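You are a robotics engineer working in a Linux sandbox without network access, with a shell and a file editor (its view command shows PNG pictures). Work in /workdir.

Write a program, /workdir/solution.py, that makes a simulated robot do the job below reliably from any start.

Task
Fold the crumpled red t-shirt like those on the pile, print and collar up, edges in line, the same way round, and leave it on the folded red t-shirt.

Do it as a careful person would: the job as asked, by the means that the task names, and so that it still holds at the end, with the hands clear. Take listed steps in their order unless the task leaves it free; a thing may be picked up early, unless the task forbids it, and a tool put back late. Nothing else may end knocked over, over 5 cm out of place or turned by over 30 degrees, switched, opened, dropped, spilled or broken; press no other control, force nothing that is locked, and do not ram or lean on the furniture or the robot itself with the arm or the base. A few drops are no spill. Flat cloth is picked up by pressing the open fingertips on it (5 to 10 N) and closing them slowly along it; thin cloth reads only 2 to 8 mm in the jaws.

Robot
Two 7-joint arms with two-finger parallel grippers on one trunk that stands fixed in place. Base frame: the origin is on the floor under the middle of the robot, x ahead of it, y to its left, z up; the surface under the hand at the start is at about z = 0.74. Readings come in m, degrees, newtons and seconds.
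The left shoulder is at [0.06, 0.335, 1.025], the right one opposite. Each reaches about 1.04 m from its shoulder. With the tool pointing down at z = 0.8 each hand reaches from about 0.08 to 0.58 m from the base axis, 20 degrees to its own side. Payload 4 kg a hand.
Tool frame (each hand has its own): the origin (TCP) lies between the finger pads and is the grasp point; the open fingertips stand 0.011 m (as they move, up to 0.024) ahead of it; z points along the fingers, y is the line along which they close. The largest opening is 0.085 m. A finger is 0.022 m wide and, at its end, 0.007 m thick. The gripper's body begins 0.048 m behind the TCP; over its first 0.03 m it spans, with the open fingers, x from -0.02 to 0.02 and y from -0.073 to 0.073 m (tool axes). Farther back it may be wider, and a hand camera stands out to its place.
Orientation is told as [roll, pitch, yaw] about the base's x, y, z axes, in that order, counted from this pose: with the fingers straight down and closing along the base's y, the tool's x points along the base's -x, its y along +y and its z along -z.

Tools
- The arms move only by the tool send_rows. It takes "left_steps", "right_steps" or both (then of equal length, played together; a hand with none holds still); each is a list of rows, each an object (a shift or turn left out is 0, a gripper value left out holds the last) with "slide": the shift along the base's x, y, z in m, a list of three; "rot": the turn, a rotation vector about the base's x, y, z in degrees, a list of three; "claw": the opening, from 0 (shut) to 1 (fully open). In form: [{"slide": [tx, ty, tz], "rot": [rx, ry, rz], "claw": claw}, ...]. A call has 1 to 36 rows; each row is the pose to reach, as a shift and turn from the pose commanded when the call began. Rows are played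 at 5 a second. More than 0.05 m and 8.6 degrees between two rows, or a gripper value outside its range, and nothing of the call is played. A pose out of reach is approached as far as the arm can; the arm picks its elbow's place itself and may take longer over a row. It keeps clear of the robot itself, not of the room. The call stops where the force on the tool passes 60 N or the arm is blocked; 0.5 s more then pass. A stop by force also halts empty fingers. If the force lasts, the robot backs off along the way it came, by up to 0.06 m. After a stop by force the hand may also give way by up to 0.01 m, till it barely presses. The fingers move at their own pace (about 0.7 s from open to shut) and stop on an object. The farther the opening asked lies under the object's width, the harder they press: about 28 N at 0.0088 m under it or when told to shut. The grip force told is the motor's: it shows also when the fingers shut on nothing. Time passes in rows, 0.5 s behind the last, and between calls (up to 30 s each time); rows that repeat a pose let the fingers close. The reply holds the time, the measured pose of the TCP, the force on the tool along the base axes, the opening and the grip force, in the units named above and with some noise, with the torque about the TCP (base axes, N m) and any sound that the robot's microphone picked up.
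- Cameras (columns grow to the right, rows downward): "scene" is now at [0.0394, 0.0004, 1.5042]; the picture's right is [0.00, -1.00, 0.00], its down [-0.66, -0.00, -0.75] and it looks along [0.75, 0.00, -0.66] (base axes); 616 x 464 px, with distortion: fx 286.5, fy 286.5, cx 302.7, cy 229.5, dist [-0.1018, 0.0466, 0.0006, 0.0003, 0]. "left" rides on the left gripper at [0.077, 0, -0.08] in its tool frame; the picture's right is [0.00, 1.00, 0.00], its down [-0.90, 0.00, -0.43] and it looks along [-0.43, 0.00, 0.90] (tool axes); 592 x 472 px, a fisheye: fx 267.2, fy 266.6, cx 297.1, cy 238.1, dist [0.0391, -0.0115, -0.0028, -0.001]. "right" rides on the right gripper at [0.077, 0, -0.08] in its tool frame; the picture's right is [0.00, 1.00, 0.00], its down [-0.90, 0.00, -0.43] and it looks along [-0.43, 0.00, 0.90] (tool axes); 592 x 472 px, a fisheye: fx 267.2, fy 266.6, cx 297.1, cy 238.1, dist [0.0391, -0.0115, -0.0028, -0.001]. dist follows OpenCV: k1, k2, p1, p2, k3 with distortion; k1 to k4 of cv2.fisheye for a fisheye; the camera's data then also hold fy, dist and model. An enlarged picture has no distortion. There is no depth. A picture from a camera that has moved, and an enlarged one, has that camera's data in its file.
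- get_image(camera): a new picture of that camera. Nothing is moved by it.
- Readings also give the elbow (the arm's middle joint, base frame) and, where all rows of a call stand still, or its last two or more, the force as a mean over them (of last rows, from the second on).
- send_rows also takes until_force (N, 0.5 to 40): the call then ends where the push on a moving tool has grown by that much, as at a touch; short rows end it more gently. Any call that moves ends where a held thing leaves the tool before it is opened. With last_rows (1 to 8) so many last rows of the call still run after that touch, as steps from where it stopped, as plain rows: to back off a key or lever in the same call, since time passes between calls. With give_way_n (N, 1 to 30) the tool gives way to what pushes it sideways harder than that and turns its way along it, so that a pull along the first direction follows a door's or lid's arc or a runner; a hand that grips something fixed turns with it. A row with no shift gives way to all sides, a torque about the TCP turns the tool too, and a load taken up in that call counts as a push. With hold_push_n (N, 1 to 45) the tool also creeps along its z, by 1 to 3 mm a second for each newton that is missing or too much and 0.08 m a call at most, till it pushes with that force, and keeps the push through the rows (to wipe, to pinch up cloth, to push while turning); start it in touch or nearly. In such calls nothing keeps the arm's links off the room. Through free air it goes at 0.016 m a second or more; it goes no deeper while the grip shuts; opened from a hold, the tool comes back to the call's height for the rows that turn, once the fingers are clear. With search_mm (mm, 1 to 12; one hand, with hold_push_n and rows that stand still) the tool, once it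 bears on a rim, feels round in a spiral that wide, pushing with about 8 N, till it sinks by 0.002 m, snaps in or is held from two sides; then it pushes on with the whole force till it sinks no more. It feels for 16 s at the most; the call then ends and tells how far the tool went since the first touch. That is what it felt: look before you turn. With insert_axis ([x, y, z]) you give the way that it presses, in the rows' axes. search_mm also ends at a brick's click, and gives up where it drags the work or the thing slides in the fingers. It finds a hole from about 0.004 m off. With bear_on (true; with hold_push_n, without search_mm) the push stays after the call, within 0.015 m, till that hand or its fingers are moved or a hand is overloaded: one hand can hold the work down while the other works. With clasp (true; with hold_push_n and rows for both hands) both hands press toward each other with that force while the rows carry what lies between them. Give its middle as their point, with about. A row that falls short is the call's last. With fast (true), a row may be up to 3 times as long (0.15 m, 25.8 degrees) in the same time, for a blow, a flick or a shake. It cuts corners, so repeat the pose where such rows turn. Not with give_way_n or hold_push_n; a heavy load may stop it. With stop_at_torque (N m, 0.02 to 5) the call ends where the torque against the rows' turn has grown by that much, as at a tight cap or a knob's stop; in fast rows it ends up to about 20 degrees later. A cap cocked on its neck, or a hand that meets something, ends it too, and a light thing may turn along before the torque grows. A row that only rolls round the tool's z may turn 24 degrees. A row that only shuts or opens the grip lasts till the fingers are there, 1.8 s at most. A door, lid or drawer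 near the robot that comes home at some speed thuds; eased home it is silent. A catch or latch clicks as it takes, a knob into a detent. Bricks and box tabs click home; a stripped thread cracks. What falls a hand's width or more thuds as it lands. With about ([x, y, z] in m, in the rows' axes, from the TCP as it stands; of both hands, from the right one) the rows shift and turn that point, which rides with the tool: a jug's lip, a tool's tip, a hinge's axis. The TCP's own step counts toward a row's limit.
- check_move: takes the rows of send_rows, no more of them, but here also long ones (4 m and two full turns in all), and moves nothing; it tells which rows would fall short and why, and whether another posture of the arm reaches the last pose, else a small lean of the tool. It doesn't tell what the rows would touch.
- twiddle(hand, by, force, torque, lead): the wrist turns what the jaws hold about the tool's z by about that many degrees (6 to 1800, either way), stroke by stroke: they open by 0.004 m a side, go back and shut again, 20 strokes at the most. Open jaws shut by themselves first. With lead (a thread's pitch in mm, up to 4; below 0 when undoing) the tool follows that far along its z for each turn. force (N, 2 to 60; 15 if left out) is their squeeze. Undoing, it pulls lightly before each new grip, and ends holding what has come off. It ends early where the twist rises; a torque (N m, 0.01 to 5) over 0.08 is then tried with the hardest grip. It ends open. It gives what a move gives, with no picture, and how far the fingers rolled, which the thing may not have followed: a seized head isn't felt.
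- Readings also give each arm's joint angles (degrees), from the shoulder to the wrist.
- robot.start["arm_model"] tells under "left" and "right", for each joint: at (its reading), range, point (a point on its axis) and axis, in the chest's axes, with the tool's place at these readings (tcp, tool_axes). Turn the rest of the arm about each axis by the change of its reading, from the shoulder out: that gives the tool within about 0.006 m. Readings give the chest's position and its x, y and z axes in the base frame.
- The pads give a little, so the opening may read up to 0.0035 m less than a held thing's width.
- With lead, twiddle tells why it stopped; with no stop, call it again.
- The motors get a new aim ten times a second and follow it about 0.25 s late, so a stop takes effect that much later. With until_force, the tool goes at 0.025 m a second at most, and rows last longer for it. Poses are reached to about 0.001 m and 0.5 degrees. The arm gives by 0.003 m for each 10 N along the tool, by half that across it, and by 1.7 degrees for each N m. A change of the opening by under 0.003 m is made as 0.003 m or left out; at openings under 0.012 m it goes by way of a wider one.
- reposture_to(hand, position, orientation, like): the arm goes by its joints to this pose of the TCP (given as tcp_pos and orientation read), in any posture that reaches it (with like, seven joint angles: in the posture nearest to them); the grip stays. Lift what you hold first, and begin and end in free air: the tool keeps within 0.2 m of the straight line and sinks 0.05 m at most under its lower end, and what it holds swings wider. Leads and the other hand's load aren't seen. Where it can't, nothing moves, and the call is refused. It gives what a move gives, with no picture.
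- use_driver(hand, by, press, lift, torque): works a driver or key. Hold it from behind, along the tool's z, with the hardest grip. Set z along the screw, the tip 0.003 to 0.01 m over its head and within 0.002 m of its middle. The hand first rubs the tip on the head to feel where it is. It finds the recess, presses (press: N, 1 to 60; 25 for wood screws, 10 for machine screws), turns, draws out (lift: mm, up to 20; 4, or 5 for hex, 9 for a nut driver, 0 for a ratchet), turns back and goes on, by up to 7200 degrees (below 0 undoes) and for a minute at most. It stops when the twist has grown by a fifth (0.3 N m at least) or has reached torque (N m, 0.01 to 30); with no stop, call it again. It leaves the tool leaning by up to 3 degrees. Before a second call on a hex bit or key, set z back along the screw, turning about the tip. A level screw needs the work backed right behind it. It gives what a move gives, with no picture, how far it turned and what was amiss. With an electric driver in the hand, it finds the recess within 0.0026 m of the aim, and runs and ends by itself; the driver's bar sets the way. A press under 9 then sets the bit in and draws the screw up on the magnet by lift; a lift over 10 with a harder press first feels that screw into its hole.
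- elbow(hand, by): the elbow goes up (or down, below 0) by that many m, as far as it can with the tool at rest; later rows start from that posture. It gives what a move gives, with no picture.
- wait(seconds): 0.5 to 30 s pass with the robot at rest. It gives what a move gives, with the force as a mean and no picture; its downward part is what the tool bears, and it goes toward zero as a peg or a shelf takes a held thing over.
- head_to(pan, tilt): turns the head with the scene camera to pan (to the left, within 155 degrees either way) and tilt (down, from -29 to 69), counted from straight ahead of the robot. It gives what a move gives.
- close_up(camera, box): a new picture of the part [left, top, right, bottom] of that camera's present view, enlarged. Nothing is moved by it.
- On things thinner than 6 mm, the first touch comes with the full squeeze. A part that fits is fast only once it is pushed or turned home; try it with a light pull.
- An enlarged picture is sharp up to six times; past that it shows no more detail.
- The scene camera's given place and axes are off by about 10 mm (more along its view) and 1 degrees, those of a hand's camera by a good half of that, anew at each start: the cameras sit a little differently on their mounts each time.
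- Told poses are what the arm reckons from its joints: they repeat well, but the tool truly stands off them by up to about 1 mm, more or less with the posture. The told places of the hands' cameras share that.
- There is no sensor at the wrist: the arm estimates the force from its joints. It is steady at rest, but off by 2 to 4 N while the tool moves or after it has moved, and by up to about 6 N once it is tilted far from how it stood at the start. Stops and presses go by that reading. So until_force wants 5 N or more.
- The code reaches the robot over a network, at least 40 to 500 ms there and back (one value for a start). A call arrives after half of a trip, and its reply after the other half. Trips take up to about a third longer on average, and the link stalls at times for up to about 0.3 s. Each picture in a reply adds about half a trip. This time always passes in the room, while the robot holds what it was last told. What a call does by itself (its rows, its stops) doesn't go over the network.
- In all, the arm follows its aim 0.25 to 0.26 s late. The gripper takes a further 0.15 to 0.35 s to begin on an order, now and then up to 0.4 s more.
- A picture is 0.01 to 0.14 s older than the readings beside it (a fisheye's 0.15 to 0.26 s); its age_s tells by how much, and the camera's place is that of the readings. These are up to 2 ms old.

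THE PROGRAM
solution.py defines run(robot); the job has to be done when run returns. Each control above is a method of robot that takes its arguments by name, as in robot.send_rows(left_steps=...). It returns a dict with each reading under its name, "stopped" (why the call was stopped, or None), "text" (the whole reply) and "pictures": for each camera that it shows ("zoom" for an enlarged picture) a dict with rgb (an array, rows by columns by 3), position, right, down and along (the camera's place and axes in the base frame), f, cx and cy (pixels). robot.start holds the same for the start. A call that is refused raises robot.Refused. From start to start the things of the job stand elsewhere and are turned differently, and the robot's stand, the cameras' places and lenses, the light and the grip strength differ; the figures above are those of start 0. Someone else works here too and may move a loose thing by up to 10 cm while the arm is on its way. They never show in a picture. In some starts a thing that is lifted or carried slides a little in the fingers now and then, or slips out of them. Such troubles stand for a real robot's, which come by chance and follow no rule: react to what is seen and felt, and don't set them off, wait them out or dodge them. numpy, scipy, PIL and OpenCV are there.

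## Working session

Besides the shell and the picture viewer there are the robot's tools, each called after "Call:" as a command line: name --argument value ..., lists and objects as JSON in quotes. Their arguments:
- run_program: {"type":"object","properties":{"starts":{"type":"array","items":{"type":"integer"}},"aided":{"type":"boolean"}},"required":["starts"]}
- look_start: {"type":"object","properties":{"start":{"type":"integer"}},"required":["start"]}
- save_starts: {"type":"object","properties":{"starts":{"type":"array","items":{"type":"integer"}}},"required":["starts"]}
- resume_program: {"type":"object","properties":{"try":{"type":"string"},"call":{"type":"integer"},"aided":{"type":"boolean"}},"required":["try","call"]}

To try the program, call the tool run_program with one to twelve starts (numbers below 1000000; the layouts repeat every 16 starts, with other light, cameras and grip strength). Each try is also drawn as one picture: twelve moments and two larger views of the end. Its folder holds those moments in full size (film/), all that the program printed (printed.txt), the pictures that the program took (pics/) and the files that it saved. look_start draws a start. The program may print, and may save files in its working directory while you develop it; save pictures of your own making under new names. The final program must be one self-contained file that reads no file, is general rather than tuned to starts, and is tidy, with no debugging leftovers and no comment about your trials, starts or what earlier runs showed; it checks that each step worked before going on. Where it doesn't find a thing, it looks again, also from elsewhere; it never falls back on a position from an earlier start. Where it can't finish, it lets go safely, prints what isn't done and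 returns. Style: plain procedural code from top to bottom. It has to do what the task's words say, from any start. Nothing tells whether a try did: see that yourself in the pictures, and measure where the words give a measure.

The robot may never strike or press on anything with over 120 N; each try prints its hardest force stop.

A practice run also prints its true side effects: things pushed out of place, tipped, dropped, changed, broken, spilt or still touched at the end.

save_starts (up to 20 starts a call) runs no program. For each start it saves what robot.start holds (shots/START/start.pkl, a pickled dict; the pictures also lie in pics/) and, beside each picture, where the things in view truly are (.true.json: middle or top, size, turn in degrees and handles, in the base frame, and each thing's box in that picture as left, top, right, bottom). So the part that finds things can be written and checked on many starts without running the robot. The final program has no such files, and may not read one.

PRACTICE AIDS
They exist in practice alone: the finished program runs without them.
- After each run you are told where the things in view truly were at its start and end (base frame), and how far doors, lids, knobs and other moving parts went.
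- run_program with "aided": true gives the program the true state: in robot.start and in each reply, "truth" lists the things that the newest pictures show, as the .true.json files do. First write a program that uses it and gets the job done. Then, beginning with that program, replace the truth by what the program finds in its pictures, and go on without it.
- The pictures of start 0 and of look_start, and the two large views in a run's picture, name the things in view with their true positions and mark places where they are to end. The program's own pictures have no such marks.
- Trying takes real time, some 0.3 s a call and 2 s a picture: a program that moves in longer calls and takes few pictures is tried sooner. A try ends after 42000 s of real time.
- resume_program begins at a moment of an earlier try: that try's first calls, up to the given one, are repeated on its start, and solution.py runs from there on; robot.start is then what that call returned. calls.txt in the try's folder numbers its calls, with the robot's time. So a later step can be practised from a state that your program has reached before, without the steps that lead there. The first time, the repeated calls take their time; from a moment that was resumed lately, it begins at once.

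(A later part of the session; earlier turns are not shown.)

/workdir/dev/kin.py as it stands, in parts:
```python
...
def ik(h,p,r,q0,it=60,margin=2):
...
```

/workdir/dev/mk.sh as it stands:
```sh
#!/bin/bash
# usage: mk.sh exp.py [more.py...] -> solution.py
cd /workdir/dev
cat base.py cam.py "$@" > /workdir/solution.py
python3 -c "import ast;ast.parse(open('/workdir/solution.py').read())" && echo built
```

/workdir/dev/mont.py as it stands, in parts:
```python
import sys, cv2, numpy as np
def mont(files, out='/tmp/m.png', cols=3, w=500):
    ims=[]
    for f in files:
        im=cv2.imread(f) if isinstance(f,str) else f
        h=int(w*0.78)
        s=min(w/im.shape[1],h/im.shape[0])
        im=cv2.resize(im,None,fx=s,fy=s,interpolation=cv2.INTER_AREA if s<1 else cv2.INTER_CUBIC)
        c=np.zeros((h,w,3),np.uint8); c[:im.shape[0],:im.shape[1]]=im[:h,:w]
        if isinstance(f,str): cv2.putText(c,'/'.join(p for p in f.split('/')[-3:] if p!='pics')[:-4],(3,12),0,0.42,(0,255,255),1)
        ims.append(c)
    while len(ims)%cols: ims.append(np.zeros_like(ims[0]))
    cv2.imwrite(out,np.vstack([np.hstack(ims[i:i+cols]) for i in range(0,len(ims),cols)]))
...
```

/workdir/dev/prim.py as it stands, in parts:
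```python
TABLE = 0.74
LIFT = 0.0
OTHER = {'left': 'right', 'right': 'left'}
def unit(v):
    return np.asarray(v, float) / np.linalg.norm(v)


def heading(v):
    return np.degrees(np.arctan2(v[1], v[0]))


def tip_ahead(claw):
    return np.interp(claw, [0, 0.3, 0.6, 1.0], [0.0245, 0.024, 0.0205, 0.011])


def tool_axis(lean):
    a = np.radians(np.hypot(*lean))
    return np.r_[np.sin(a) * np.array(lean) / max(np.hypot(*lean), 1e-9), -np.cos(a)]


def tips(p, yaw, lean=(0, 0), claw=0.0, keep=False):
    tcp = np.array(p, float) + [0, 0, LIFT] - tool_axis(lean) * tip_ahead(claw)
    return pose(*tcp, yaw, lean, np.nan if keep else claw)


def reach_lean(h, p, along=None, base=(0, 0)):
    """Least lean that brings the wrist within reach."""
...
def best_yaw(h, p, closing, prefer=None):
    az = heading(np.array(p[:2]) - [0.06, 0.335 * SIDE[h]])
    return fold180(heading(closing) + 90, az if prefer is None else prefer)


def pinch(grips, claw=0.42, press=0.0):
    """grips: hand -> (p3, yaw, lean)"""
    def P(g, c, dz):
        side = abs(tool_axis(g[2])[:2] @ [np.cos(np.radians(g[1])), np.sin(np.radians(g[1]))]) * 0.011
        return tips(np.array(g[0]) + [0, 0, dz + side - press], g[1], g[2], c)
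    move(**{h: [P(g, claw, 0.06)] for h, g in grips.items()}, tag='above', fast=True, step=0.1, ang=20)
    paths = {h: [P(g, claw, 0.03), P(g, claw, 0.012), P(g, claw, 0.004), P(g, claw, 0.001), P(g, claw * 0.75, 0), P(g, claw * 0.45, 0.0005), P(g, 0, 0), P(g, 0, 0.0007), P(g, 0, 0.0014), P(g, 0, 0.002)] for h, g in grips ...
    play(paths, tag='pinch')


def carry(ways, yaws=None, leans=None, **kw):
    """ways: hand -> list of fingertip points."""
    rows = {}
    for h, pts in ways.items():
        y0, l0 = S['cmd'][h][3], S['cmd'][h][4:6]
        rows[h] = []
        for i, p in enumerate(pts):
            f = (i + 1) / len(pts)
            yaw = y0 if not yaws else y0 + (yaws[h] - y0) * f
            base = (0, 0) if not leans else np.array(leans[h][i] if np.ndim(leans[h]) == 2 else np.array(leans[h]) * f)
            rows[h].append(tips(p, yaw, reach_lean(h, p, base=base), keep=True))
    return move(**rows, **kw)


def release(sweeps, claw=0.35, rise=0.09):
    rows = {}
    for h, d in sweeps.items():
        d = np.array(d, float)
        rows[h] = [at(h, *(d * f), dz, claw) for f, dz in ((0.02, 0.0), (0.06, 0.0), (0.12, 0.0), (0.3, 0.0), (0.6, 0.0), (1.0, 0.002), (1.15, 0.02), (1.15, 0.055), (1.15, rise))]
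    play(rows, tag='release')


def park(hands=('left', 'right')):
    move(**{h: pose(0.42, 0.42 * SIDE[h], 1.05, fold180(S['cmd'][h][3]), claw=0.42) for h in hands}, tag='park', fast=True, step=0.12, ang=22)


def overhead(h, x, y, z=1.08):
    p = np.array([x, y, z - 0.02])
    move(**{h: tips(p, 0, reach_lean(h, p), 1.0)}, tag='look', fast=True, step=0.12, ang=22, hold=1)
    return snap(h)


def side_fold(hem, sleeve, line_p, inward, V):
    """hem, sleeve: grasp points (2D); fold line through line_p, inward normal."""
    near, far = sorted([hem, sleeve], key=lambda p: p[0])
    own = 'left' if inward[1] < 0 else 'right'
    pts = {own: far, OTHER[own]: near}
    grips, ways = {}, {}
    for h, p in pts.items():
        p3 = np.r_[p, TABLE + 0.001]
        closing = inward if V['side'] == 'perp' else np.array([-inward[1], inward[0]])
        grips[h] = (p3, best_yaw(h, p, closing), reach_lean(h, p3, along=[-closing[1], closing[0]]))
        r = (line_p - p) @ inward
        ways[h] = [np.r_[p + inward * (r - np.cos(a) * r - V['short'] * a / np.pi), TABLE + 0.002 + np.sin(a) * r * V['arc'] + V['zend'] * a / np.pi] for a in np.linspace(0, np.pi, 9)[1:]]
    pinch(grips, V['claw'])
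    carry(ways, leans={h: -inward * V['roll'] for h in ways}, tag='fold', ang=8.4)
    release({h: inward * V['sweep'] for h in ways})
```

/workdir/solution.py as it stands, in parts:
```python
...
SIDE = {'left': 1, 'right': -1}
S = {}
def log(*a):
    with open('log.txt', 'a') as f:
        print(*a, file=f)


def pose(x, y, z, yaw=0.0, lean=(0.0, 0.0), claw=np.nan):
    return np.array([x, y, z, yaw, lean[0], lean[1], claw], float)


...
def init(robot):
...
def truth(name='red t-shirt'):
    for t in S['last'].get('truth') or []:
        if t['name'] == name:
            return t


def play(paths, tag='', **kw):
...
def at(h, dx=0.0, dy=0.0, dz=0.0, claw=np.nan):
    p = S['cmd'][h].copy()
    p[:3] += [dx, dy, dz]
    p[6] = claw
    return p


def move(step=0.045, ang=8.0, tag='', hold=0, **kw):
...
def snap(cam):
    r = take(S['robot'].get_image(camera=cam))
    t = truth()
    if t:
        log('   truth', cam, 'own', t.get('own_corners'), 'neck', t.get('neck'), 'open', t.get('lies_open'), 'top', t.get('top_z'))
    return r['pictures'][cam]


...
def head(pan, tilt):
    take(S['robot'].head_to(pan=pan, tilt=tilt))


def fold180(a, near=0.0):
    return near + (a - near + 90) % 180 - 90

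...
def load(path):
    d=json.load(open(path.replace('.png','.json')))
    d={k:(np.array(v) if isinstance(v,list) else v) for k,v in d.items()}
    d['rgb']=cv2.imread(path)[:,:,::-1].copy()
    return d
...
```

```bash
cd /workdir/dev && python3 - <<'EOF'
s=open('prim.py').read()
s=s[:s.index('def side_fold')]
s+='''
def grip_at(h, p, closing, lean=0.0, toward=None, z=0.001):
    """Grip with the jaws closing along `closing`; any lean is about that line."""
    p3 = np.r_[p[:2], TABLE + z]
    across = np.array([-closing[1], closing[0]])
    base = across * np.sign(across @ toward) * lean if lean else (0, 0)
    return (p3, best_yaw(h, p, closing), reach_lean(h, p3, along=across, base=base))


def fold_over(line_p, inward, pts, V, leans=None, zend=None):
    ways = {}
    zend = V['zend'] if zend is None else zend
    for h, p in pts.items():
        r = (line_p - p) @ inward
        ways[h] = [np.r_[p + inward * (r - np.cos(a) * r - V['short'] * a / np.pi), TABLE + 0.002 + np.sin(a) * r * V['arc'] + zend * a / np.pi] for a in np.linspace(0, np.pi, 9)[1:]]
    if leans is None:
        leans = {h: [S['cmd'][h][4:6] * (1 - f) - inward * V['roll'] * f for f in np.linspace(0, 1, 9)[1:]] for h in pts}
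    carry(ways, leans=leans, tag='fold', ang=8.4)
    release({h: inward * V['sweep'] for h in ways}, V['open'])


def tip_of(h):
    p = S['cmd'][h]
    return p[:3] + tool_axis(p[4:6]) * tip_ahead(0) - [0, 0, LIFT]
'''
s=s.replace("""        for i, p in enumerate(pts):
            f =""","""        for i, p in enumerate(pts):
            p = np.array(p, float)
            f =""")
s=s.replace("""    paths = {h: [P(g, claw, 0.03), P(g, claw, 0.012), P(g, claw, 0.004), P(g, claw, 0.001), P(g, claw * 0.75, 0), P(g, claw * 0.45, 0.0005), P(g, 0, 0), P(g, 0, 0.0007), P(g, 0, 0.0014), P(g, 0, 0.002)] for h, g in grips.items()}
    play(paths, tag='pinch')""","""    paths = {h: [P(g, claw, 0.03), P(g, claw, 0.010), P(g, claw, 0.002), P(g, claw * 0.85, -0.001), P(g, claw * 0.5, 0.0), P(g, 0, -0.001), P(g, 0, 0.0), P(g, 0, 0.001), P(g, 0, 0.002)] for h, g in grips.items()}
    move(**paths, tag='pinch')""")
open('prim.py','w').write(s)
EOF
cat > e5.py <<'EOF'
BASE = dict(route='D', lay=-1, side='par', short=0.0, arc=0.8, zend=0.012, claw=0.42, roll=30, sweep=0.04, open=0.35, hemfold='two', carry='perp', bite=0.02)
VARIANTS = {
    579: {},
    544: dict(side='perp', roll=0, hemfold='one', carry='par'),
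    516: dict(lay=1, hemfold='one'),
    601: dict(route='S', carry='par'),
    533: dict(route='S', lay=1, side='perp', roll=20),
    560: dict(arc=0.5, roll=45, sweep=0.02, bite=0.03),
    526: dict(side='perp', roll=30, bite=0.012),
    588: dict(lay=1, arc=0.6, roll=15, sweep=0.06, carry='par'),
    627: dict(),
    490: dict(route='S', roll=45, sweep=0.0, bite=0.03),
    548: dict(lay=1, side='perp', roll=0, sweep=0.06, open=0.2),
    502: dict(route='H', roll=30),
}


def corners():
    snap('scene')
    return np.array(truth()['own_corners'])[:, :2]


def hang_and_lay(yc, span, xfrom, xto, drop, slant=0.0, stretch=0.0):
    def two(x, z):
        return {h: np.array([x + SIDE[h] * slant, yc + SIDE[h] * span / 2, z]) for h in SIDE}
    up = {h: tip_of(h) + [0, 0, 0.12] for h in SIDE}
    top = TABLE + drop + 0.03
    xm = np.clip(xfrom, 0.42, 0.62)
    lean = {h: np.array([0, -20.0 * SIDE[h]]) for h in SIDE}
    yaws = {h: fold180(0, S['cmd'][h][3]) if abs(fold180(S['cmd'][h][3])) < 45 else fold180(90, S['cmd'][h][3]) for h in SIDE}
    carry({h: [up[h], two(xm, top)[h]] for h in SIDE}, yaws=yaws, leans=lean, tag='hang', hold=2)
    head(np.degrees(np.arctan2(yc, 0.55)), 48)
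    snap('scene')
    s = np.sign(xto - xfrom)
    way = [two(xfrom, top), two(xfrom + s * 0.03, top - 0.09), two(xfrom * 0.4 + xto * 0.6, TABLE + drop * 0.3), two(xto, TABLE + 0.02)]
    carry({h: [w[h] for w in way] for h in SIDE}, leans={h: [lean[h] * f for f in (1, 1, 0.5, 0)] for h in SIDE}, tag='lay')


def run(robot):
    init(robot)
    t = truth()
    c = np.array(t['centre'])
    V = dict(BASE, **VARIANTS[int(round(c[0] * 1000))])
    log(V)
    pile = truth('red pile')
    edge = pile['top'][0] - 0.25
    yc = min(-0.05, pile['top'][1] - 0.43)
    xc = max(0.5, edge + 0.2)
    tip = np.array(t['corners'][1])[:2]
    d = unit(c[:2] - tip)
    g = grip_at('right', tip + d * 0.02, [-d[1], d[0]])
    move(left=pose(0.45, 0.35, 1.1, 0), right=tips(g[0] + [0, 0, 0.14], g[1], claw=0.5), tag='above', fast=True, step=0.1, ang=22)
    pinch({'right': g}, 0.5)
    move(right=[at('right', dz=0.18), pose(xc, yc + 0.05, 1.22, 45, (20, 20))], tag='lift', hold=1)
    move(right=[pose(xc, yc + 0.05, 1.14, 60, (10, 20)), pose(xc, yc - 0.15, 0.88, 90, (0, 30)), pose(xc, yc - 0.32, 0.79, 90, (0, 30))], tag='lay')
    own = corners()
    held = tip_of('right')[:2]
    far = np.linalg.norm(own - held, axis=1)
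    k = np.argmax(far[:2]) if V['route'] == 'D' else 2 + np.argmax(far[2:])
    d = unit(held - own[k])
    pinch({'left': grip_at('left', own[k] + d * 0.014, [-d[1], d[0]])})
    x0 = max(0.35, edge + 0.05)
    hang_and_lay(yc, 0.46 if V['route'] == 'D' else 0.43, x0 + 0.33, x0, 0.33)
    release({h: np.array([-0.01, 0.03 * SIDE[h]]) for h in SIDE})
    own = corners()
    if V['route'] == 'H':
        hl, hr = sorted(own[:2], key=lambda p: -p[1])
        e = unit(hl - hr); n = np.array([e[1], -e[0]])
        pinch({'left': grip_at('left', hl - e * 0.015 - n * 0.014, e), 'right': grip_at('right', hr + e * 0.015 - n * 0.014, e)})
        hang_and_lay(yc, 0.27, x0 + 0.42, x0 - 0.02, 0.41)
        release({h: np.array([-0.03, 0.0]) for h in SIDE})
        park(['left'])
        overhead('right', x0 + 0.22, yc)
        own = corners()
    hem = own[np.argmax(own[:2, 1])]
    sl = own[2 + np.argmax(own[2:, 1])]
    e = unit(sl - hem)
    centre = np.array(truth()['centre'][:2])
    n = np.array([-e[1], e[0]]); n *= np.sign(n @ (centre - hem))
    ph, ps = hem + e * 0.016 + n * 0.012, sl - e * 0.016 + n * 0.010
    if V['route'] == 'D':
        who = {'left': ph, 'right': ps}
    else:
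        a, b = sorted([ph, ps], key=lambda p: p[0])
        who = {'left': b, 'right': a}
    hem_hand = 'left' if who['left'] is ph else 'right'
    cl = e if V['side'] == 'par' or V['route'] != 'D' else n
    pinch({h: grip_at(h, p, cl, lean=0 if V['route'] == 'D' or h == 'left' else 35, toward=np.array([0, 1.0])) for h, p in who.items()}, V['claw'])
    if V['route'] != 'D':
        up = {h: tip_of(h) + [0, 0, 0.2] for h in SIDE}
        mid = np.array([xc + 0.03, yc, TABLE + 0.42])
        a0 = heading(up['left'] - up['right'])
        ways = {h: [up[h]] + [mid + SIDE[h] * 0.14 * np.array([np.cos(np.radians(a)), np.sin(np.radians(a)), 0]) for a in np.linspace(a0, 90, 4)[1:]] for h in SIDE}
        carry(ways, yaws={h: S['cmd'][h][3] + 90 - a0 for h in SIDE}, leans={h: [S['cmd'][h][4:6]] * 4 for h in SIDE}, tag='turn')
    s = V['lay']
    xb = max(0.47, edge + 0.16) if s < 0 else max(0.53, edge + 0.27)
    slant = SIDE[hem_hand] * -s * 0.04
    hang_and_lay(yc + SIDE[hem_hand] * 0.04, 0.28, xb - s * 0.27, xb + s * 0.185, 0.46, slant)
    own = corners()
    hp = tip_of(hem_hand)[:2]
    order = np.argsort(np.linalg.norm(own[:2] - hp, axis=1))
    hem_far = own[order[1]]
    sl_far = own[2 + np.argmax(np.linalg.norm(own[2:] - tip_of(OTHER[hem_hand])[:2], axis=1))]
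    neck = np.array(truth()['neck'][:2])
    v = unit(hem_far - own[order[0]])
    u = np.array([-v[1], v[0]]); u *= np.sign(u @ (neck - hem_far))
    o = hem_far - v * 0.155
    log('frame', o, u, v, 'sleeve', (sl_far - o) @ u, (sl_far - o) @ v, 'neck', (neck - o) @ u, (neck - o) @ v)
    fold_over(o - v * 0.09, v, {h: tip_of(h)[:2] for h in SIDE}, V)
    park([hem_hand]); overhead(OTHER[hem_hand], xb + 0.03, yc, 1.02)
    own = corners()
    hem_far = own[order[1]]
    sl_far = own[2 + np.argmax((own[2:] - o) @ v)]
    pts = {hem_hand: hem_far + u * 0.016 - v * 0.013, OTHER[hem_hand]: sl_far - u * 0.012 - v * 0.022}
    pinch({h: grip_at(h, p, u if V['side'] == 'par' or p[0] > 0.72 else v) for h, p in pts.items()}, V['claw'])
    fold_over(o + v * 0.09, -v, pts, V)
    park([hem_hand]); overhead(OTHER[hem_hand], xb + 0.03, yc, 1.02)
    if V['hemfold'] == 'two':
        vf = v * np.sign(v[0])
        pts = {'right': o + u * 0.014 + vf * 0.072, 'left': o + u * 0.014 - vf * 0.072}
        grips = {h: grip_at(h, p, v, lean=30, toward=np.array([0, -SIDE[h]])) for h, p in pts.items()}
        pinch(grips, V['claw'])
        fold_over(o + u * 0.188, u, pts, V, leans={h: [grips[h][2]] * 8 for h in pts}, zend=0.022)
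    else:
        park([OTHER[hem_hand]])
        pts = {hem_hand: o + u * 0.014}
        pinch({hem_hand: grip_at(hem_hand, pts[hem_hand], u)}, V['claw'])
        fold_over(o + u * 0.188, u, pts, V, zend=0.022)
    park(['right']); overhead('left', xb + 0.03, yc, 1.02)
    p = o + u * (0.188 + V['bite'])
    g = grip_at('left', p, u if V['carry'] == 'perp' else v, z=0.003)
    ang = (180 - heading(u) + 180) % 360 - 180
    g = (g[0], fold180(g[1], -ang / 2 - 20), g[2])
    pinch({'left': g}, 0.65)
    px, py, pz = pile['top']
    a = np.radians(pile['yaw'] + 90); f = np.array([np.cos(a), np.sin(a), 0]); top = np.array([px, py, pz])
    carry({'left': [np.r_[p + u * 0.05, TABLE + 0.1], np.r_[p + u * 0.15, TABLE + 0.3]]}, tag='lift')
    carry({'left': [top + f * 0.12 + [0, 0, 0.25]]}, yaws={'left': g[1] + ang + np.degrees(a)}, tag='over', hold=2)
    head(25, 50); snap('scene')
    carry({'left': [top + f * 0.125 + [0, 0, 0.2], top + f * 0.06 + [0, 0, 0.15], top - f * 0.03 + [0, 0, 0.08], top - f * (0.11 - V['bite']) + [0, 0, 0.012]]}, tag='place', step=0.03)
    snap('scene')
    release({'left': -f[:2] * 0.03}, 0.5)
    overhead('left', px + 0.02, py, 1.02)
    snap('scene')
    log(truth())
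EOF
./mk.sh prim.py e5.py
cat > mock.py <<'EOF'
"""Kinematic stand-in: checks row limits and reach with the local arm model."""
import sys, json, pickle, numpy as np, runpy, os
from scipy.spatial.transform import Rotation
sys.path.insert(0,'/workdir/dev')
import kin
class Mock:
    class Refused(Exception): pass
    def __init__(s,n,truth_fn=None):
        s.start=pickle.load(open(f'/workdir/shots/{n}/start.pkl','rb'))
        s.start['truth']=json.load(open(f'/workdir/shots/{n}/pics/000_scene.true.json'))['things']
        s.r=dict(s.start); s.tf=truth_fn; s.n=0
        s.R={h:Rotation.from_euler('xyz',s.r[h+'_orientation'],degrees=True) for h in('left','right')}
        s.P={h:np.array(s.r[h+'_tcp_pos']) for h in s.R}
        s.q={h:np.array(s.r[h+'_joint angles']) for h in s.R}
    def send_rows(s,**k):
        s.r=dict(s.r); s.r['text']=''; s.n+=1
        for h in s.R:
            rows=k.get(h+'_steps')
            if not rows: continue
            assert len(rows)<=36
            p,r=s.P[h],s.R[h]; f=3 if k.get('fast') else 1; worst=0
            for i,row in enumerate(rows):
                p1=s.P[h]+row.get('slide',[0,0,0]); r1=Rotation.from_rotvec(row.get('rot',[0,0,0]),degrees=True)*s.R[h]
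                assert np.linalg.norm(p1-p)<=0.05*f and np.degrees((r1*r.inv()).magnitude())<=8.6*f,(h,i)
                p,r=p1,r1
                s.q[h],e=kin.ik(h,p,r,s.q[h])
                if e>max(worst,0.004): worst=e; msg=f'SHORT call {s.n} {h} row {i} by {e:.3f} at {p.round(3)} q={s.q[h].round()}'
            if worst: print(msg); s.r['text']+=msg+'\n'
            s.P[h],s.R[h]=p,r
            s.r[h+'_tcp_pos']=p.tolist(); s.r[h+'_orientation']=r.as_euler('xyz',degrees=True).tolist(); s.r[h+'_joint angles']=s.q[h].tolist()
            nrow=len(rows)
        s.r['t']+=0.2*nrow+0.8
        return s.r
    def head_to(s,**k): return s.r
    def get_image(s,camera):
        if s.tf: s.tf(s,camera)
        return s.r
EOF
cat > t5.py <<'EOF'
from mock import *
os.makedirs('/tmp/mk',exist_ok=True); os.chdir('/tmp/mk')
for n in (1,2,3,4,5,6,7,8,0,12,14,15):
    g=runpy.run_path('/workdir/solution.py'); G=g['run'].__globals__
    m=Mock(n); sh=[t for t in m.r['truth'] if t['name']=='red t-shirt'][0]
    V=dict(G['BASE'],**G['VARIANTS'][round(sh['centre'][0]*1000)]); cnt=[0]
    def corners():
        cnt[0]+=1; L=G['tip_of']('left')[:2]; R=G['tip_of']('right')[:2]
        k=cnt[0]-(1 if V['route']=='H' and cnt[0]>3 else 0)
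        if cnt[0]==1: own=[R+[-0.02,0.19],R+[0,0.42],R+[0.1,0.38],R]
        elif cnt[0]==2:
            sh['centre']=list((L+R)/2+[0.1,0])
            own=[L+[0.17,-0.22],L,L+[0.29,-0.16],R] if V['route']=='D' else [R+[0.25,0.07],L+[0.25,-0.07],L,R]
        elif cnt[0]==3 and V['route']=='H':
            x=0.35; y=-0.05; own=[[x,y-.155],[x,y+.155],[x+.3,y+.24],[x+.3,y-.24]]; sh['centre']=[x+.2,y]
        elif k==3:
            hh='left' if V['route']!='H' else 'right'; H,Sl=(L,R) if hh=='left' else (R,L); s=-V['lay']; d=-1 if hh=='left' else 1
            own=[H,H+[s*.3,0],Sl,Sl+[s*.46,0]]; sh['neck']=list(H+[s*.145,d*.39]); corners.own=own
        else: own=corners.own
        return np.array(own,float)
    G['corners']=corners
    print('start',n,V['route'],V['lay']); open('log.txt','w').close()
    g['run'](m); print('  t',round(m.r['t']),'calls',m.n); os.rename('log.txt',f'log{n}.txt')
EOF
python3 t5.py
```

```text
built
start 1 D -1
  t 99 calls 37
start 2 D -1
SHORT call 29 left row 8 by 0.010 at [ 0.468 -0.335  0.878] q=[ 58.  76.  -4.   4.   4.  90. -59.]
  t 97 calls 38
start 3 D 1
SHORT call 22 right row 8 by 0.014 at [ 0.627 -0.198  0.865] q=[  9.  73.  -7.  19.   0. 115. -13.]
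SHORT call 29 left row 8 by 0.012 at [ 0.526 -0.337  0.876] q=[ 62.  78.  -3.   4.  24.  83. -62.]
  t 99 calls 38
start 4 S -1
  t 103 calls 38
start 5 S 1
  t 106 calls 38
start 6 D -1
  t 98 calls 37
start 7 D -1
  t 99 calls 37
start 8 D 1
SHORT call 22 left row 8 by 0.012 at [0.672 0.074 0.868] q=[ 21.  77.  24.   4. -29. 112. -21.]
SHORT call 22 right row 8 by 0.033 at [ 0.743 -0.178  0.868] q=[ 13.  77.  53.   4. -55. 109. -11.]
  t 99 calls 37
start 0 D -1
SHORT call 16 left row 8 by 0.007 at [0.599 0.12  0.865] q=[  15.   73.  -10.   19.   -1.  115. -111.]
SHORT call 16 right row 8 by 0.017 at [ 0.676 -0.161  0.867] q=[ 11.  79. -30.   4.  21. 115.  74.]
  t 100 calls 37
start 12 S -1
  t 102 calls 38
start 14 D 1
  t 99 calls 37
start 15 H -1
SHORT call 24 left row 8 by 0.005 at [0.573 0.05  0.865] q=[ 21.  74.  -8.  18.  -5. 115. -27.]
  t 120 calls 45
```

```bash
cd /workdir/dev && python3 - <<'EOF'
s=open('prim.py').read()
s=s.replace("    play(rows, tag='release')","""        for k, f in ((-2, 0.85), (-1, 0.7)):
            rows[h][k][4:6] = reach_lean(h, rows[h][k][:3], base=rows[h][k][4:6] * f)
    move(**rows, tag='release')""")
open('prim.py','w').write(s)
EOF
./mk.sh prim.py e5.py; python3 t5.py | grep SHORT
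```

```text
built
SHORT call 29 left row 6 by 0.005 at [ 0.526 -0.337  0.806] q=[ 62.  84. -11.   4.  32.  79. -64.]
SHORT call 22 left row 6 by 0.005 at [0.672 0.074 0.798] q=[ 21.  82.  13.   4. -19. 107. -21.]
SHORT call 22 right row 6 by 0.026 at [ 0.743 -0.178  0.798] q=[ 12.  82.  21.   4. -23. 103. -11.]
SHORT call 16 right row 6 by 0.009 at [ 0.676 -0.161  0.797] q=[ 11.  84. -14.   4.   6. 111.  76.]
```

Call:
run_program --starts '[1,2,3,4,5,6,7,8,0,12,14,15]' --aided true

```text
start 1: the program ran to its end; ended at 147 s after 53 calls; force stops 0; side effects: none; picture: runs/007_start1/film.png
truly, at the start (base frame, m): red pile top [0.516, 0.32, 0.794], turned -90.0 degrees; red t-shirt middle [0.579, -0.314, 0.766], its own corners (two of the hem, then the upper outer ends) [[0.578, -0.333, 0.741], [0.622, -0.283, 0.741], [0.65, -0.251, 0.745], [0.529, -0.399, 0.741]], the middle of its top edge [0.688, -0.278, 0.741], 24% lying open; folded red t-shirt middle [0.511, 0.315, 0.783], turned -89.0 degrees; folded red t-shirt middle [0.521, 0.319, 0.762], turned -91.0 degrees; shirt board middle [0.516, 0.32, 0.746], turned -90.0 degrees
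truly, at the end (base frame, m): red pile top [0.523, 0.309, 0.794], turned -84.0 degrees; red t-shirt middle [0.518, 0.138, 0.775], its own corners (two of the hem, then the upper outer ends) [[0.556, 0.128, 0.741], [0.537, 0.149, 0.741], [0.476, 0.177, 0.741], [0.575, 0.214, 0.816]], the middle of its top edge [0.457, 0.089, 0.742], 18% lying open; folded red t-shirt middle [0.519, 0.303, 0.783], turned -83.0 degrees; folded red t-shirt middle [0.527, 0.318, 0.762], turned -88.0 degrees; shirt board middle [0.516, 0.32, 0.746], turned -90.0 degrees

start 2: the program ran to its end; ended at 139 s after 54 calls; force stops 0; side effects: none; picture: runs/007_start2/film.png
truly, at the start (base frame, m): red pile top [0.516, 0.32, 0.794], turned -90.0 degrees; red t-shirt middle [0.544, -0.339, 0.766], its own corners (two of the hem, then the upper outer ends) [[0.545, -0.358, 0.741], [0.583, -0.303, 0.741], [0.606, -0.268, 0.745], [0.505, -0.43, 0.741]], the middle of its top edge [0.648, -0.29, 0.741], 24% lying open; folded red t-shirt middle [0.511, 0.316, 0.783], turned -89.0 degrees; folded red t-shirt middle [0.521, 0.32, 0.762], turned -91.0 degrees; shirt board middle [0.516, 0.32, 0.746], turned -90.0 degrees
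truly, at the end (base frame, m): red pile top [0.516, 0.32, 0.794], turned -90.0 degrees; red t-shirt middle [0.482, 0.333, 0.812], its own corners (two of the hem, then the upper outer ends) [[0.584, 0.283, 0.803], [0.592, 0.342, 0.802], [0.488, 0.3, 0.83], [0.475, 0.33, 0.814]], the middle of its top edge [0.587, 0.335, 0.813], 22% lying open; folded red t-shirt middle [0.511, 0.315, 0.783], turned -89.0 degrees; folded red t-shirt middle [0.521, 0.32, 0.762], turned -91.0 degrees; shirt board middle [0.516, 0.32, 0.746], turned -90.0 degrees

start 3: the program ran to its end; ended at 142 s after 54 calls; force stops 0; side effects: none; picture: runs/007_start3/film.png
truly, at the start (base frame, m): red pile top [0.516, 0.32, 0.794], turned -90.0 degrees; red t-shirt middle [0.516, -0.38, 0.766], its own corners (two of the hem, then the upper outer ends) [[0.506, -0.396, 0.741], [0.569, -0.374, 0.741], [0.608, -0.359, 0.745], [0.431, -0.431, 0.741]], the middle of its top edge [0.629, -0.401, 0.741], 24% lying open; folded red t-shirt middle [0.511, 0.315, 0.783], turned -89.0 degrees; folded red t-shirt middle [0.521, 0.319, 0.762], turned -91.0 degrees; shirt board middle [0.516, 0.32, 0.746], turned -90.0 degrees
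truly, at the end (base frame, m): red pile top [0.516, 0.32, 0.794], turned -90.0 degrees; red t-shirt middle [0.478, 0.328, 0.817], its own corners (two of the hem, then the upper outer ends) [[0.421, 0.346, 0.844], [0.477, 0.267, 0.795], [0.553, 0.235, 0.804], [0.555, 0.252, 0.798]], the middle of its top edge [0.554, 0.369, 0.796], 20% lying open; folded red t-shirt middle [0.511, 0.315, 0.783], turned -89.0 degrees; folded red t-shirt middle [0.521, 0.319, 0.762], turned -91.0 degrees; shirt board middle [0.516, 0.32, 0.746], turned -90.0 degrees

start 4: the program ran to its end; ended at 146 s after 54 calls; force stops 0; side effects: none; picture: runs/007_start4/film.png
truly, at the start (base frame, m): red pile top [0.565, 0.364, 0.794], turned -92.0 degrees; red t-shirt middle [0.601, -0.26, 0.766], its own corners (two of the hem, then the upper outer ends) [[0.597, -0.279, 0.741], [0.649, -0.237, 0.741], [0.682, -0.21, 0.745], [0.538, -0.336, 0.741]], the middle of its top edge [0.715, -0.244, 0.741], 24% lying open; folded red t-shirt middle [0.56, 0.36, 0.783], turned -90.0 degrees; folded red t-shirt middle [0.57, 0.362, 0.762], turned -93.0 degrees; shirt board middle [0.565, 0.364, 0.746], turned -92.0 degrees
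truly, at the end (base frame, m): red pile top [0.564, 0.364, 0.794], turned -91.0 degrees; red t-shirt middle [0.498, 0.363, 0.802], its own corners (two of the hem, then the upper outer ends) [[0.657, 0.398, 0.796], [0.691, 0.389, 0.789], [0.421, 0.368, 0.796], [0.468, 0.449, 0.794]], the middle of its top edge [0.44, 0.353, 0.787], 24% lying open; folded red t-shirt middle [0.559, 0.36, 0.783], turned -90.0 degrees; folded red t-shirt middle [0.57, 0.362, 0.762], turned -93.0 degrees; shirt board middle [0.565, 0.364, 0.746], turned -92.0 degrees

start 5: the program ran to its end; ended at 149 s after 54 calls; force stops 0; side effects: none; picture: runs/007_start5/film.png
truly, at the start (base frame, m): red pile top [0.516, 0.52, 0.794], turned -90.0 degrees; red t-shirt middle [0.533, -0.163, 0.766], its own corners (two of the hem, then the upper outer ends) [[0.531, -0.182, 0.741], [0.578, -0.135, 0.741], [0.608, -0.104, 0.745], [0.479, -0.246, 0.741]], the middle of its top edge [0.644, -0.134, 0.741], 24% lying open; folded red t-shirt middle [0.511, 0.515, 0.783], turned -89.0 degrees; folded red t-shirt middle [0.521, 0.519, 0.762], turned -91.0 degrees; shirt board middle [0.516, 0.52, 0.746], turned -90.0 degrees
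truly, at the end (base frame, m): red pile top [0.516, 0.52, 0.794], turned -90.0 degrees; red t-shirt middle [0.527, 0.518, 0.807], its own corners (two of the hem, then the upper outer ends) [[0.629, 0.551, 0.771], [0.565, 0.473, 0.795], [0.622, 0.408, 0.761], [0.593, 0.629, 0.808]], the middle of its top edge [0.426, 0.476, 0.824], 28% lying open; folded red t-shirt middle [0.511, 0.515, 0.783], turned -89.0 degrees; folded red t-shirt middle [0.521, 0.519, 0.762], turned -91.0 degrees; shirt board middle [0.516, 0.52, 0.746], turned -90.0 degrees

start 6: the program ran to its end; ended at 125 s after 53 calls; force stops 1, the hardest at 76 N; side effects: none; picture: runs/007_start6/film.png
truly, at the start (base frame, m): red pile top [0.516, 0.32, 0.794], turned -90.0 degrees; red t-shirt middle [0.56, -0.315, 0.766], its own corners (two of the hem, then the upper outer ends) [[0.547, -0.33, 0.741], [0.613, -0.317, 0.741], [0.654, -0.308, 0.745], [0.468, -0.353, 0.741]], the middle of its top edge [0.668, -0.353, 0.741], 24% lying open; folded red t-shirt middle [0.511, 0.316, 0.783], turned -89.0 degrees; folded red t-shirt middle [0.521, 0.32, 0.762], turned -91.0 degrees; shirt board middle [0.516, 0.32, 0.746], turned -90.0 degrees
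truly, at the end (base frame, m): red pile top [0.516, 0.32, 0.794], turned -90.0 degrees; red t-shirt middle [0.518, 0.293, 0.813], its own corners (two of the hem, then the upper outer ends) [[0.601, 0.277, 0.804], [0.563, 0.372, 0.803], [0.513, 0.32, 0.836], [0.645, 0.244, 0.753]], the middle of its top edge [0.512, 0.364, 0.803], 25% lying open; folded red t-shirt middle [0.511, 0.315, 0.783], turned -89.0 degrees; folded red t-shirt middle [0.521, 0.32, 0.762], turned -91.0 degrees; shirt board middle [0.516, 0.32, 0.746], turned -90.0 degrees

start 7: the program ran to its end; ended at 147 s after 53 calls; force stops 0; side effects: none; picture: runs/007_start7/film.png
truly, at the start (base frame, m): red pile top [0.566, 0.37, 0.794], turned -90.0 degrees; red t-shirt middle [0.526, -0.3, 0.766], its own corners (two of the hem, then the upper outer ends) [[0.523, -0.318, 0.741], [0.572, -0.272, 0.741], [0.602, -0.243, 0.745], [0.469, -0.38, 0.741]], the middle of its top edge [0.638, -0.273, 0.741], 24% lying open; folded red t-shirt middle [0.561, 0.365, 0.783], turned -89.0 degrees; folded red t-shirt middle [0.571, 0.369, 0.762], turned -91.0 degrees; shirt board middle [0.566, 0.37, 0.746], turned -90.0 degrees
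truly, at the end (base frame, m): red pile top [0.566, 0.37, 0.794], turned -90.0 degrees; red t-shirt middle [0.383, -0.155, 0.755], its own corners (two of the hem, then the upper outer ends) [[0.485, -0.194, 0.754], [0.276, -0.183, 0.705], [0.409, -0.152, 0.75], [0.34, -0.14, 0.768]], the middle of its top edge [0.479, -0.166, 0.742], 23% lying open; folded red t-shirt middle [0.561, 0.365, 0.783], turned -89.0 degrees; folded red t-shirt middle [0.571, 0.369, 0.762], turned -91.0 degrees; shirt board middle [0.566, 0.37, 0.746], turned -90.0 degrees

start 8: the program ran to its end; ended at 126 s after 53 calls; force stops 0; side effects: none; picture: runs/007_start8/film.png
truly, at the start (base frame, m): red pile top [0.615, 0.34, 0.794], turned -98.0 degrees; red t-shirt middle [0.588, -0.369, 0.766], its own corners (two of the hem, then the upper outer ends) [[0.582, -0.387, 0.741], [0.639, -0.352, 0.741], [0.674, -0.33, 0.745], [0.516, -0.437, 0.741]], the middle of its top edge [0.703, -0.367, 0.741], 24% lying open; folded red t-shirt middle [0.609, 0.336, 0.783], turned -97.0 degrees
truly, at the end (base frame, m): red pile top [0.615, 0.34, 0.794], turned -98.0 degrees; red t-shirt middle [0.685, -0.204, 0.762], its own corners (two of the hem, then the upper outer ends) [[0.752, -0.214, 0.793], [0.715, -0.325, 0.781], [0.651, -0.159, 0.757], [0.694, -0.235, 0.754]], the middle of its top edge [0.644, -0.291, 0.742], 19% lying open; folded red t-shirt middle [0.609, 0.336, 0.783], turned -97.0 degrees; folded red t-shirt middle [0.619, 0.333, 0.762], turned -99.0 degrees; shirt board middle [0.615, 0.34, 0.746], turned -98.0 degrees

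start 0: the program ran to its end; ended at 131 s after 53 calls; force stops 0; side effects: kids tee on the floor; picture: runs/007_start0/film.png
truly, at the start (base frame, m): red pile top [0.666, 0.37, 0.794], turned -90.0 degrees; red t-shirt middle [0.627, -0.26, 0.766], its own corners (two of the hem, then the upper outer ends) [[0.62, -0.277, 0.741], [0.679, -0.247, 0.741], [0.717, -0.228, 0.745], [0.55, -0.321, 0.741]], the middle of its top edge [0.742, -0.267, 0.741], 24% lying open; folded red t-shirt middle [0.661, 0.365, 0.783], turned -89.0 degrees
truly, at the end (base frame, m): red pile top [0.666, 0.37, 0.794], turned -90.0 degrees; red t-shirt middle [0.417, 0.054, 0.019], its own corners (two of the hem, then the upper outer ends) [[0.408, -0.139, 0.002], [0.536, 0.088, 0.01], [0.425, 0.215, 0.001], [0.356, 0.181, 0.004]], the middle of its top edge [0.399, 0.017, 0.002], 32% lying open; folded red t-shirt middle [0.661, 0.365, 0.783], turned -89.0 degrees; folded red t-shirt middle [0.671, 0.369, 0.762], turned -91.0 degrees; shirt board middle [0.666, 0.37, 0.746], turned -90.0 degrees

start 12: the program ran to its end; ended at 133 s after 54 calls; force stops 0; side effects: none; picture: runs/007_start12/film.png
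truly, at the start (base frame, m): red pile top [0.466, 0.37, 0.794], turned -90.0 degrees; red t-shirt middle [0.49, -0.259, 0.766], its own corners (two of the hem, then the upper outer ends) [[0.485, -0.277, 0.741], [0.54, -0.24, 0.741], [0.575, -0.216, 0.745], [0.42, -0.328, 0.741]], the middle of its top edge [0.605, -0.253, 0.741], 24% lying open; folded red t-shirt middle [0.461, 0.365, 0.783], turned -89.0 degrees; folded red t-shirt middle [0.471, 0.37, 0.762], turned -91.0 degrees; shirt board middle [0.466, 0.37, 0.746], turned -90.0 degrees
truly, at the end (base frame, m): red pile top [0.466, 0.37, 0.794], turned -90.0 degrees; red t-shirt middle [0.418, 0.36, 0.811], its own corners (two of the hem, then the upper outer ends) [[0.562, 0.425, 0.818], [0.592, 0.427, 0.8], [0.346, 0.334, 0.792], [0.289, 0.352, 0.741]], the middle of its top edge [0.381, 0.376, 0.819], 22% lying open; folded red t-shirt middle [0.46, 0.365, 0.783], turned -89.0 degrees; folded red t-shirt middle [0.471, 0.369, 0.762], turned -91.0 degrees; shirt board middle [0.466, 0.37, 0.746], turned -90.0 degrees

start 14: the program ran to its end; ended at 126 s after 53 calls; force stops 0; side effects: none; picture: runs/007_start14/film.png
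truly, at the start (base frame, m): red pile top [0.516, 0.292, 0.794], turned -95.0 degrees; red t-shirt middle [0.548, -0.3, 0.766], its own corners (two of the hem, then the upper outer ends) [[0.544, -0.319, 0.741], [0.596, -0.278, 0.741], [0.629, -0.251, 0.745], [0.484, -0.375, 0.741]], the middle of its top edge [0.662, -0.285, 0.741], 24% lying open; folded red t-shirt middle [0.51, 0.288, 0.783], turned -94.0 degrees; folded red t-shirt middle [0.52, 0.287, 0.762], turned -97.0 degrees; shirt board middle [0.516, 0.292, 0.746], turned -95.0 degrees
truly, at the end (base frame, m): red pile top [0.516, 0.292, 0.794], turned -95.0 degrees; red t-shirt middle [0.528, -0.288, 0.756], its own corners (two of the hem, then the upper outer ends) [[0.684, -0.24, 0.751], [0.487, -0.461, 0.752], [0.497, -0.263, 0.749], [0.517, -0.326, 0.759]], the middle of its top edge [0.528, -0.392, 0.742], 29% lying open; folded red t-shirt middle [0.51, 0.288, 0.783], turned -94.0 degrees; folded red t-shirt middle [0.52, 0.287, 0.762], turned -97.0 degrees; shirt board middle [0.516, 0.292, 0.746], turned -95.0 degrees

start 15: the program ran to its end; ended at 148 s after 65 calls; force stops 1, the hardest at 75 N; side effects: none; picture: runs/007_start15/film.png
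truly, at the start (base frame, m): red pile top [0.516, 0.42, 0.794], turned -90.0 degrees; red t-shirt middle [0.502, -0.209, 0.766], its own corners (two of the hem, then the upper outer ends) [[0.493, -0.225, 0.741], [0.555, -0.2, 0.741], [0.594, -0.183, 0.745], [0.42, -0.264, 0.741]], the middle of its top edge [0.616, -0.224, 0.741], 24% lying open; folded red t-shirt middle [0.511, 0.416, 0.783], turned -89.0 degrees; folded red t-shirt middle [0.521, 0.42, 0.762], turned -91.0 degrees; shirt board middle [0.516, 0.42, 0.746], turned -90.0 degrees
truly, at the end (base frame, m): red pile top [0.516, 0.42, 0.794], turned -90.0 degrees; red t-shirt middle [0.519, 0.05, 0.759], its own corners (two of the hem, then the upper outer ends) [[0.616, 0.04, 0.741], [0.5, 0.021, 0.742], [0.443, 0.107, 0.774], [0.687, 0.047, 0.741]], the middle of its top edge [0.492, 0.141, 0.742], 28% lying open; folded red t-shirt middle [0.511, 0.416, 0.783], turned -89.0 degrees; folded red t-shirt middle [0.521, 0.42, 0.762], turned -91.0 degrees; shirt board middle [0.516, 0.42, 0.746], turned -90.0 degrees
```

```bash
cd /workdir/dev; cat > strip.py <<'EOF'
"""strip.py RUN starts idxs [w]: one row per start; picture indices after the three start pictures."""
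import sys, glob, cv2, numpy as np
from cam import *
run=sys.argv[1]; starts=sys.argv[2].split(','); idx=[int(i) for i in sys.argv[3].split(',')]; W=int(sys.argv[4]) if len(sys.argv)>4 else 200
def crop(f,W):
    p=load(f); im=p['rgb'].astype(int)
    red=((im[...,0]>1.6*im[...,1])&(im[...,0]>1.6*im[...,2])&(im[...,0]>70)).astype(np.uint8)
    red=cv2.morphologyEx(red,cv2.MORPH_OPEN,np.ones((3,3)))
    n,l,st,c=cv2.connectedComponentsWithStats(red)
    h,w=red.shape
    if n<2: cx,cy,s=w/2,h/2,h
    else:
        k=1+np.argmax(st[1:,4]); x,y,a,b,_=st[k]; cx,cy,s=x+a/2,y+b/2,max(a,b,90)*1.3
    M=np.array([[W/s,0,W/2-cx*W/s],[0,W/s,W/2-cy*W/s]])
    return cv2.warpAffine(p['rgb'][:,:,::-1],M,(W,W),flags=cv2.INTER_CUBIC)
rows=[]
for s in starts:
    fs=sorted(glob.glob(f'../runs/{run}_start{s}/pics/*.png'))[3:]
    row=[]
    for i in idx:
        im=crop(fs[i],W) if -len(fs)<=i<len(fs) else np.zeros((W,W,3),np.uint8)
        if -len(fs)<=i<len(fs): cv2.putText(im,s+':'+fs[i].split('/')[-1][:5],(2,11),0,0.4,(0,255,255),1)
        row.append(im)
    rows.append(np.hstack(row))
cv2.imwrite('/tmp/m.png',np.vstack(rows))
EOF
ls ../runs/007_start1/pics/*.png | xargs -n1 basename | tr '\n' ' '; python3 strip.py 007 1,2,3,6,7,4,5,12 2,3,4,5,7,8,9,-2 185
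```

```text
000_left.png 000_right.png 000_scene.png 008_scene.png 014_scene.png 018_scene.png 025_scene.png 027_scene.png 033_right.png 035_scene.png 046_right.png 055_left.png 063_scene.png 065_scene.png 068_left.png 069_scene.png 
```

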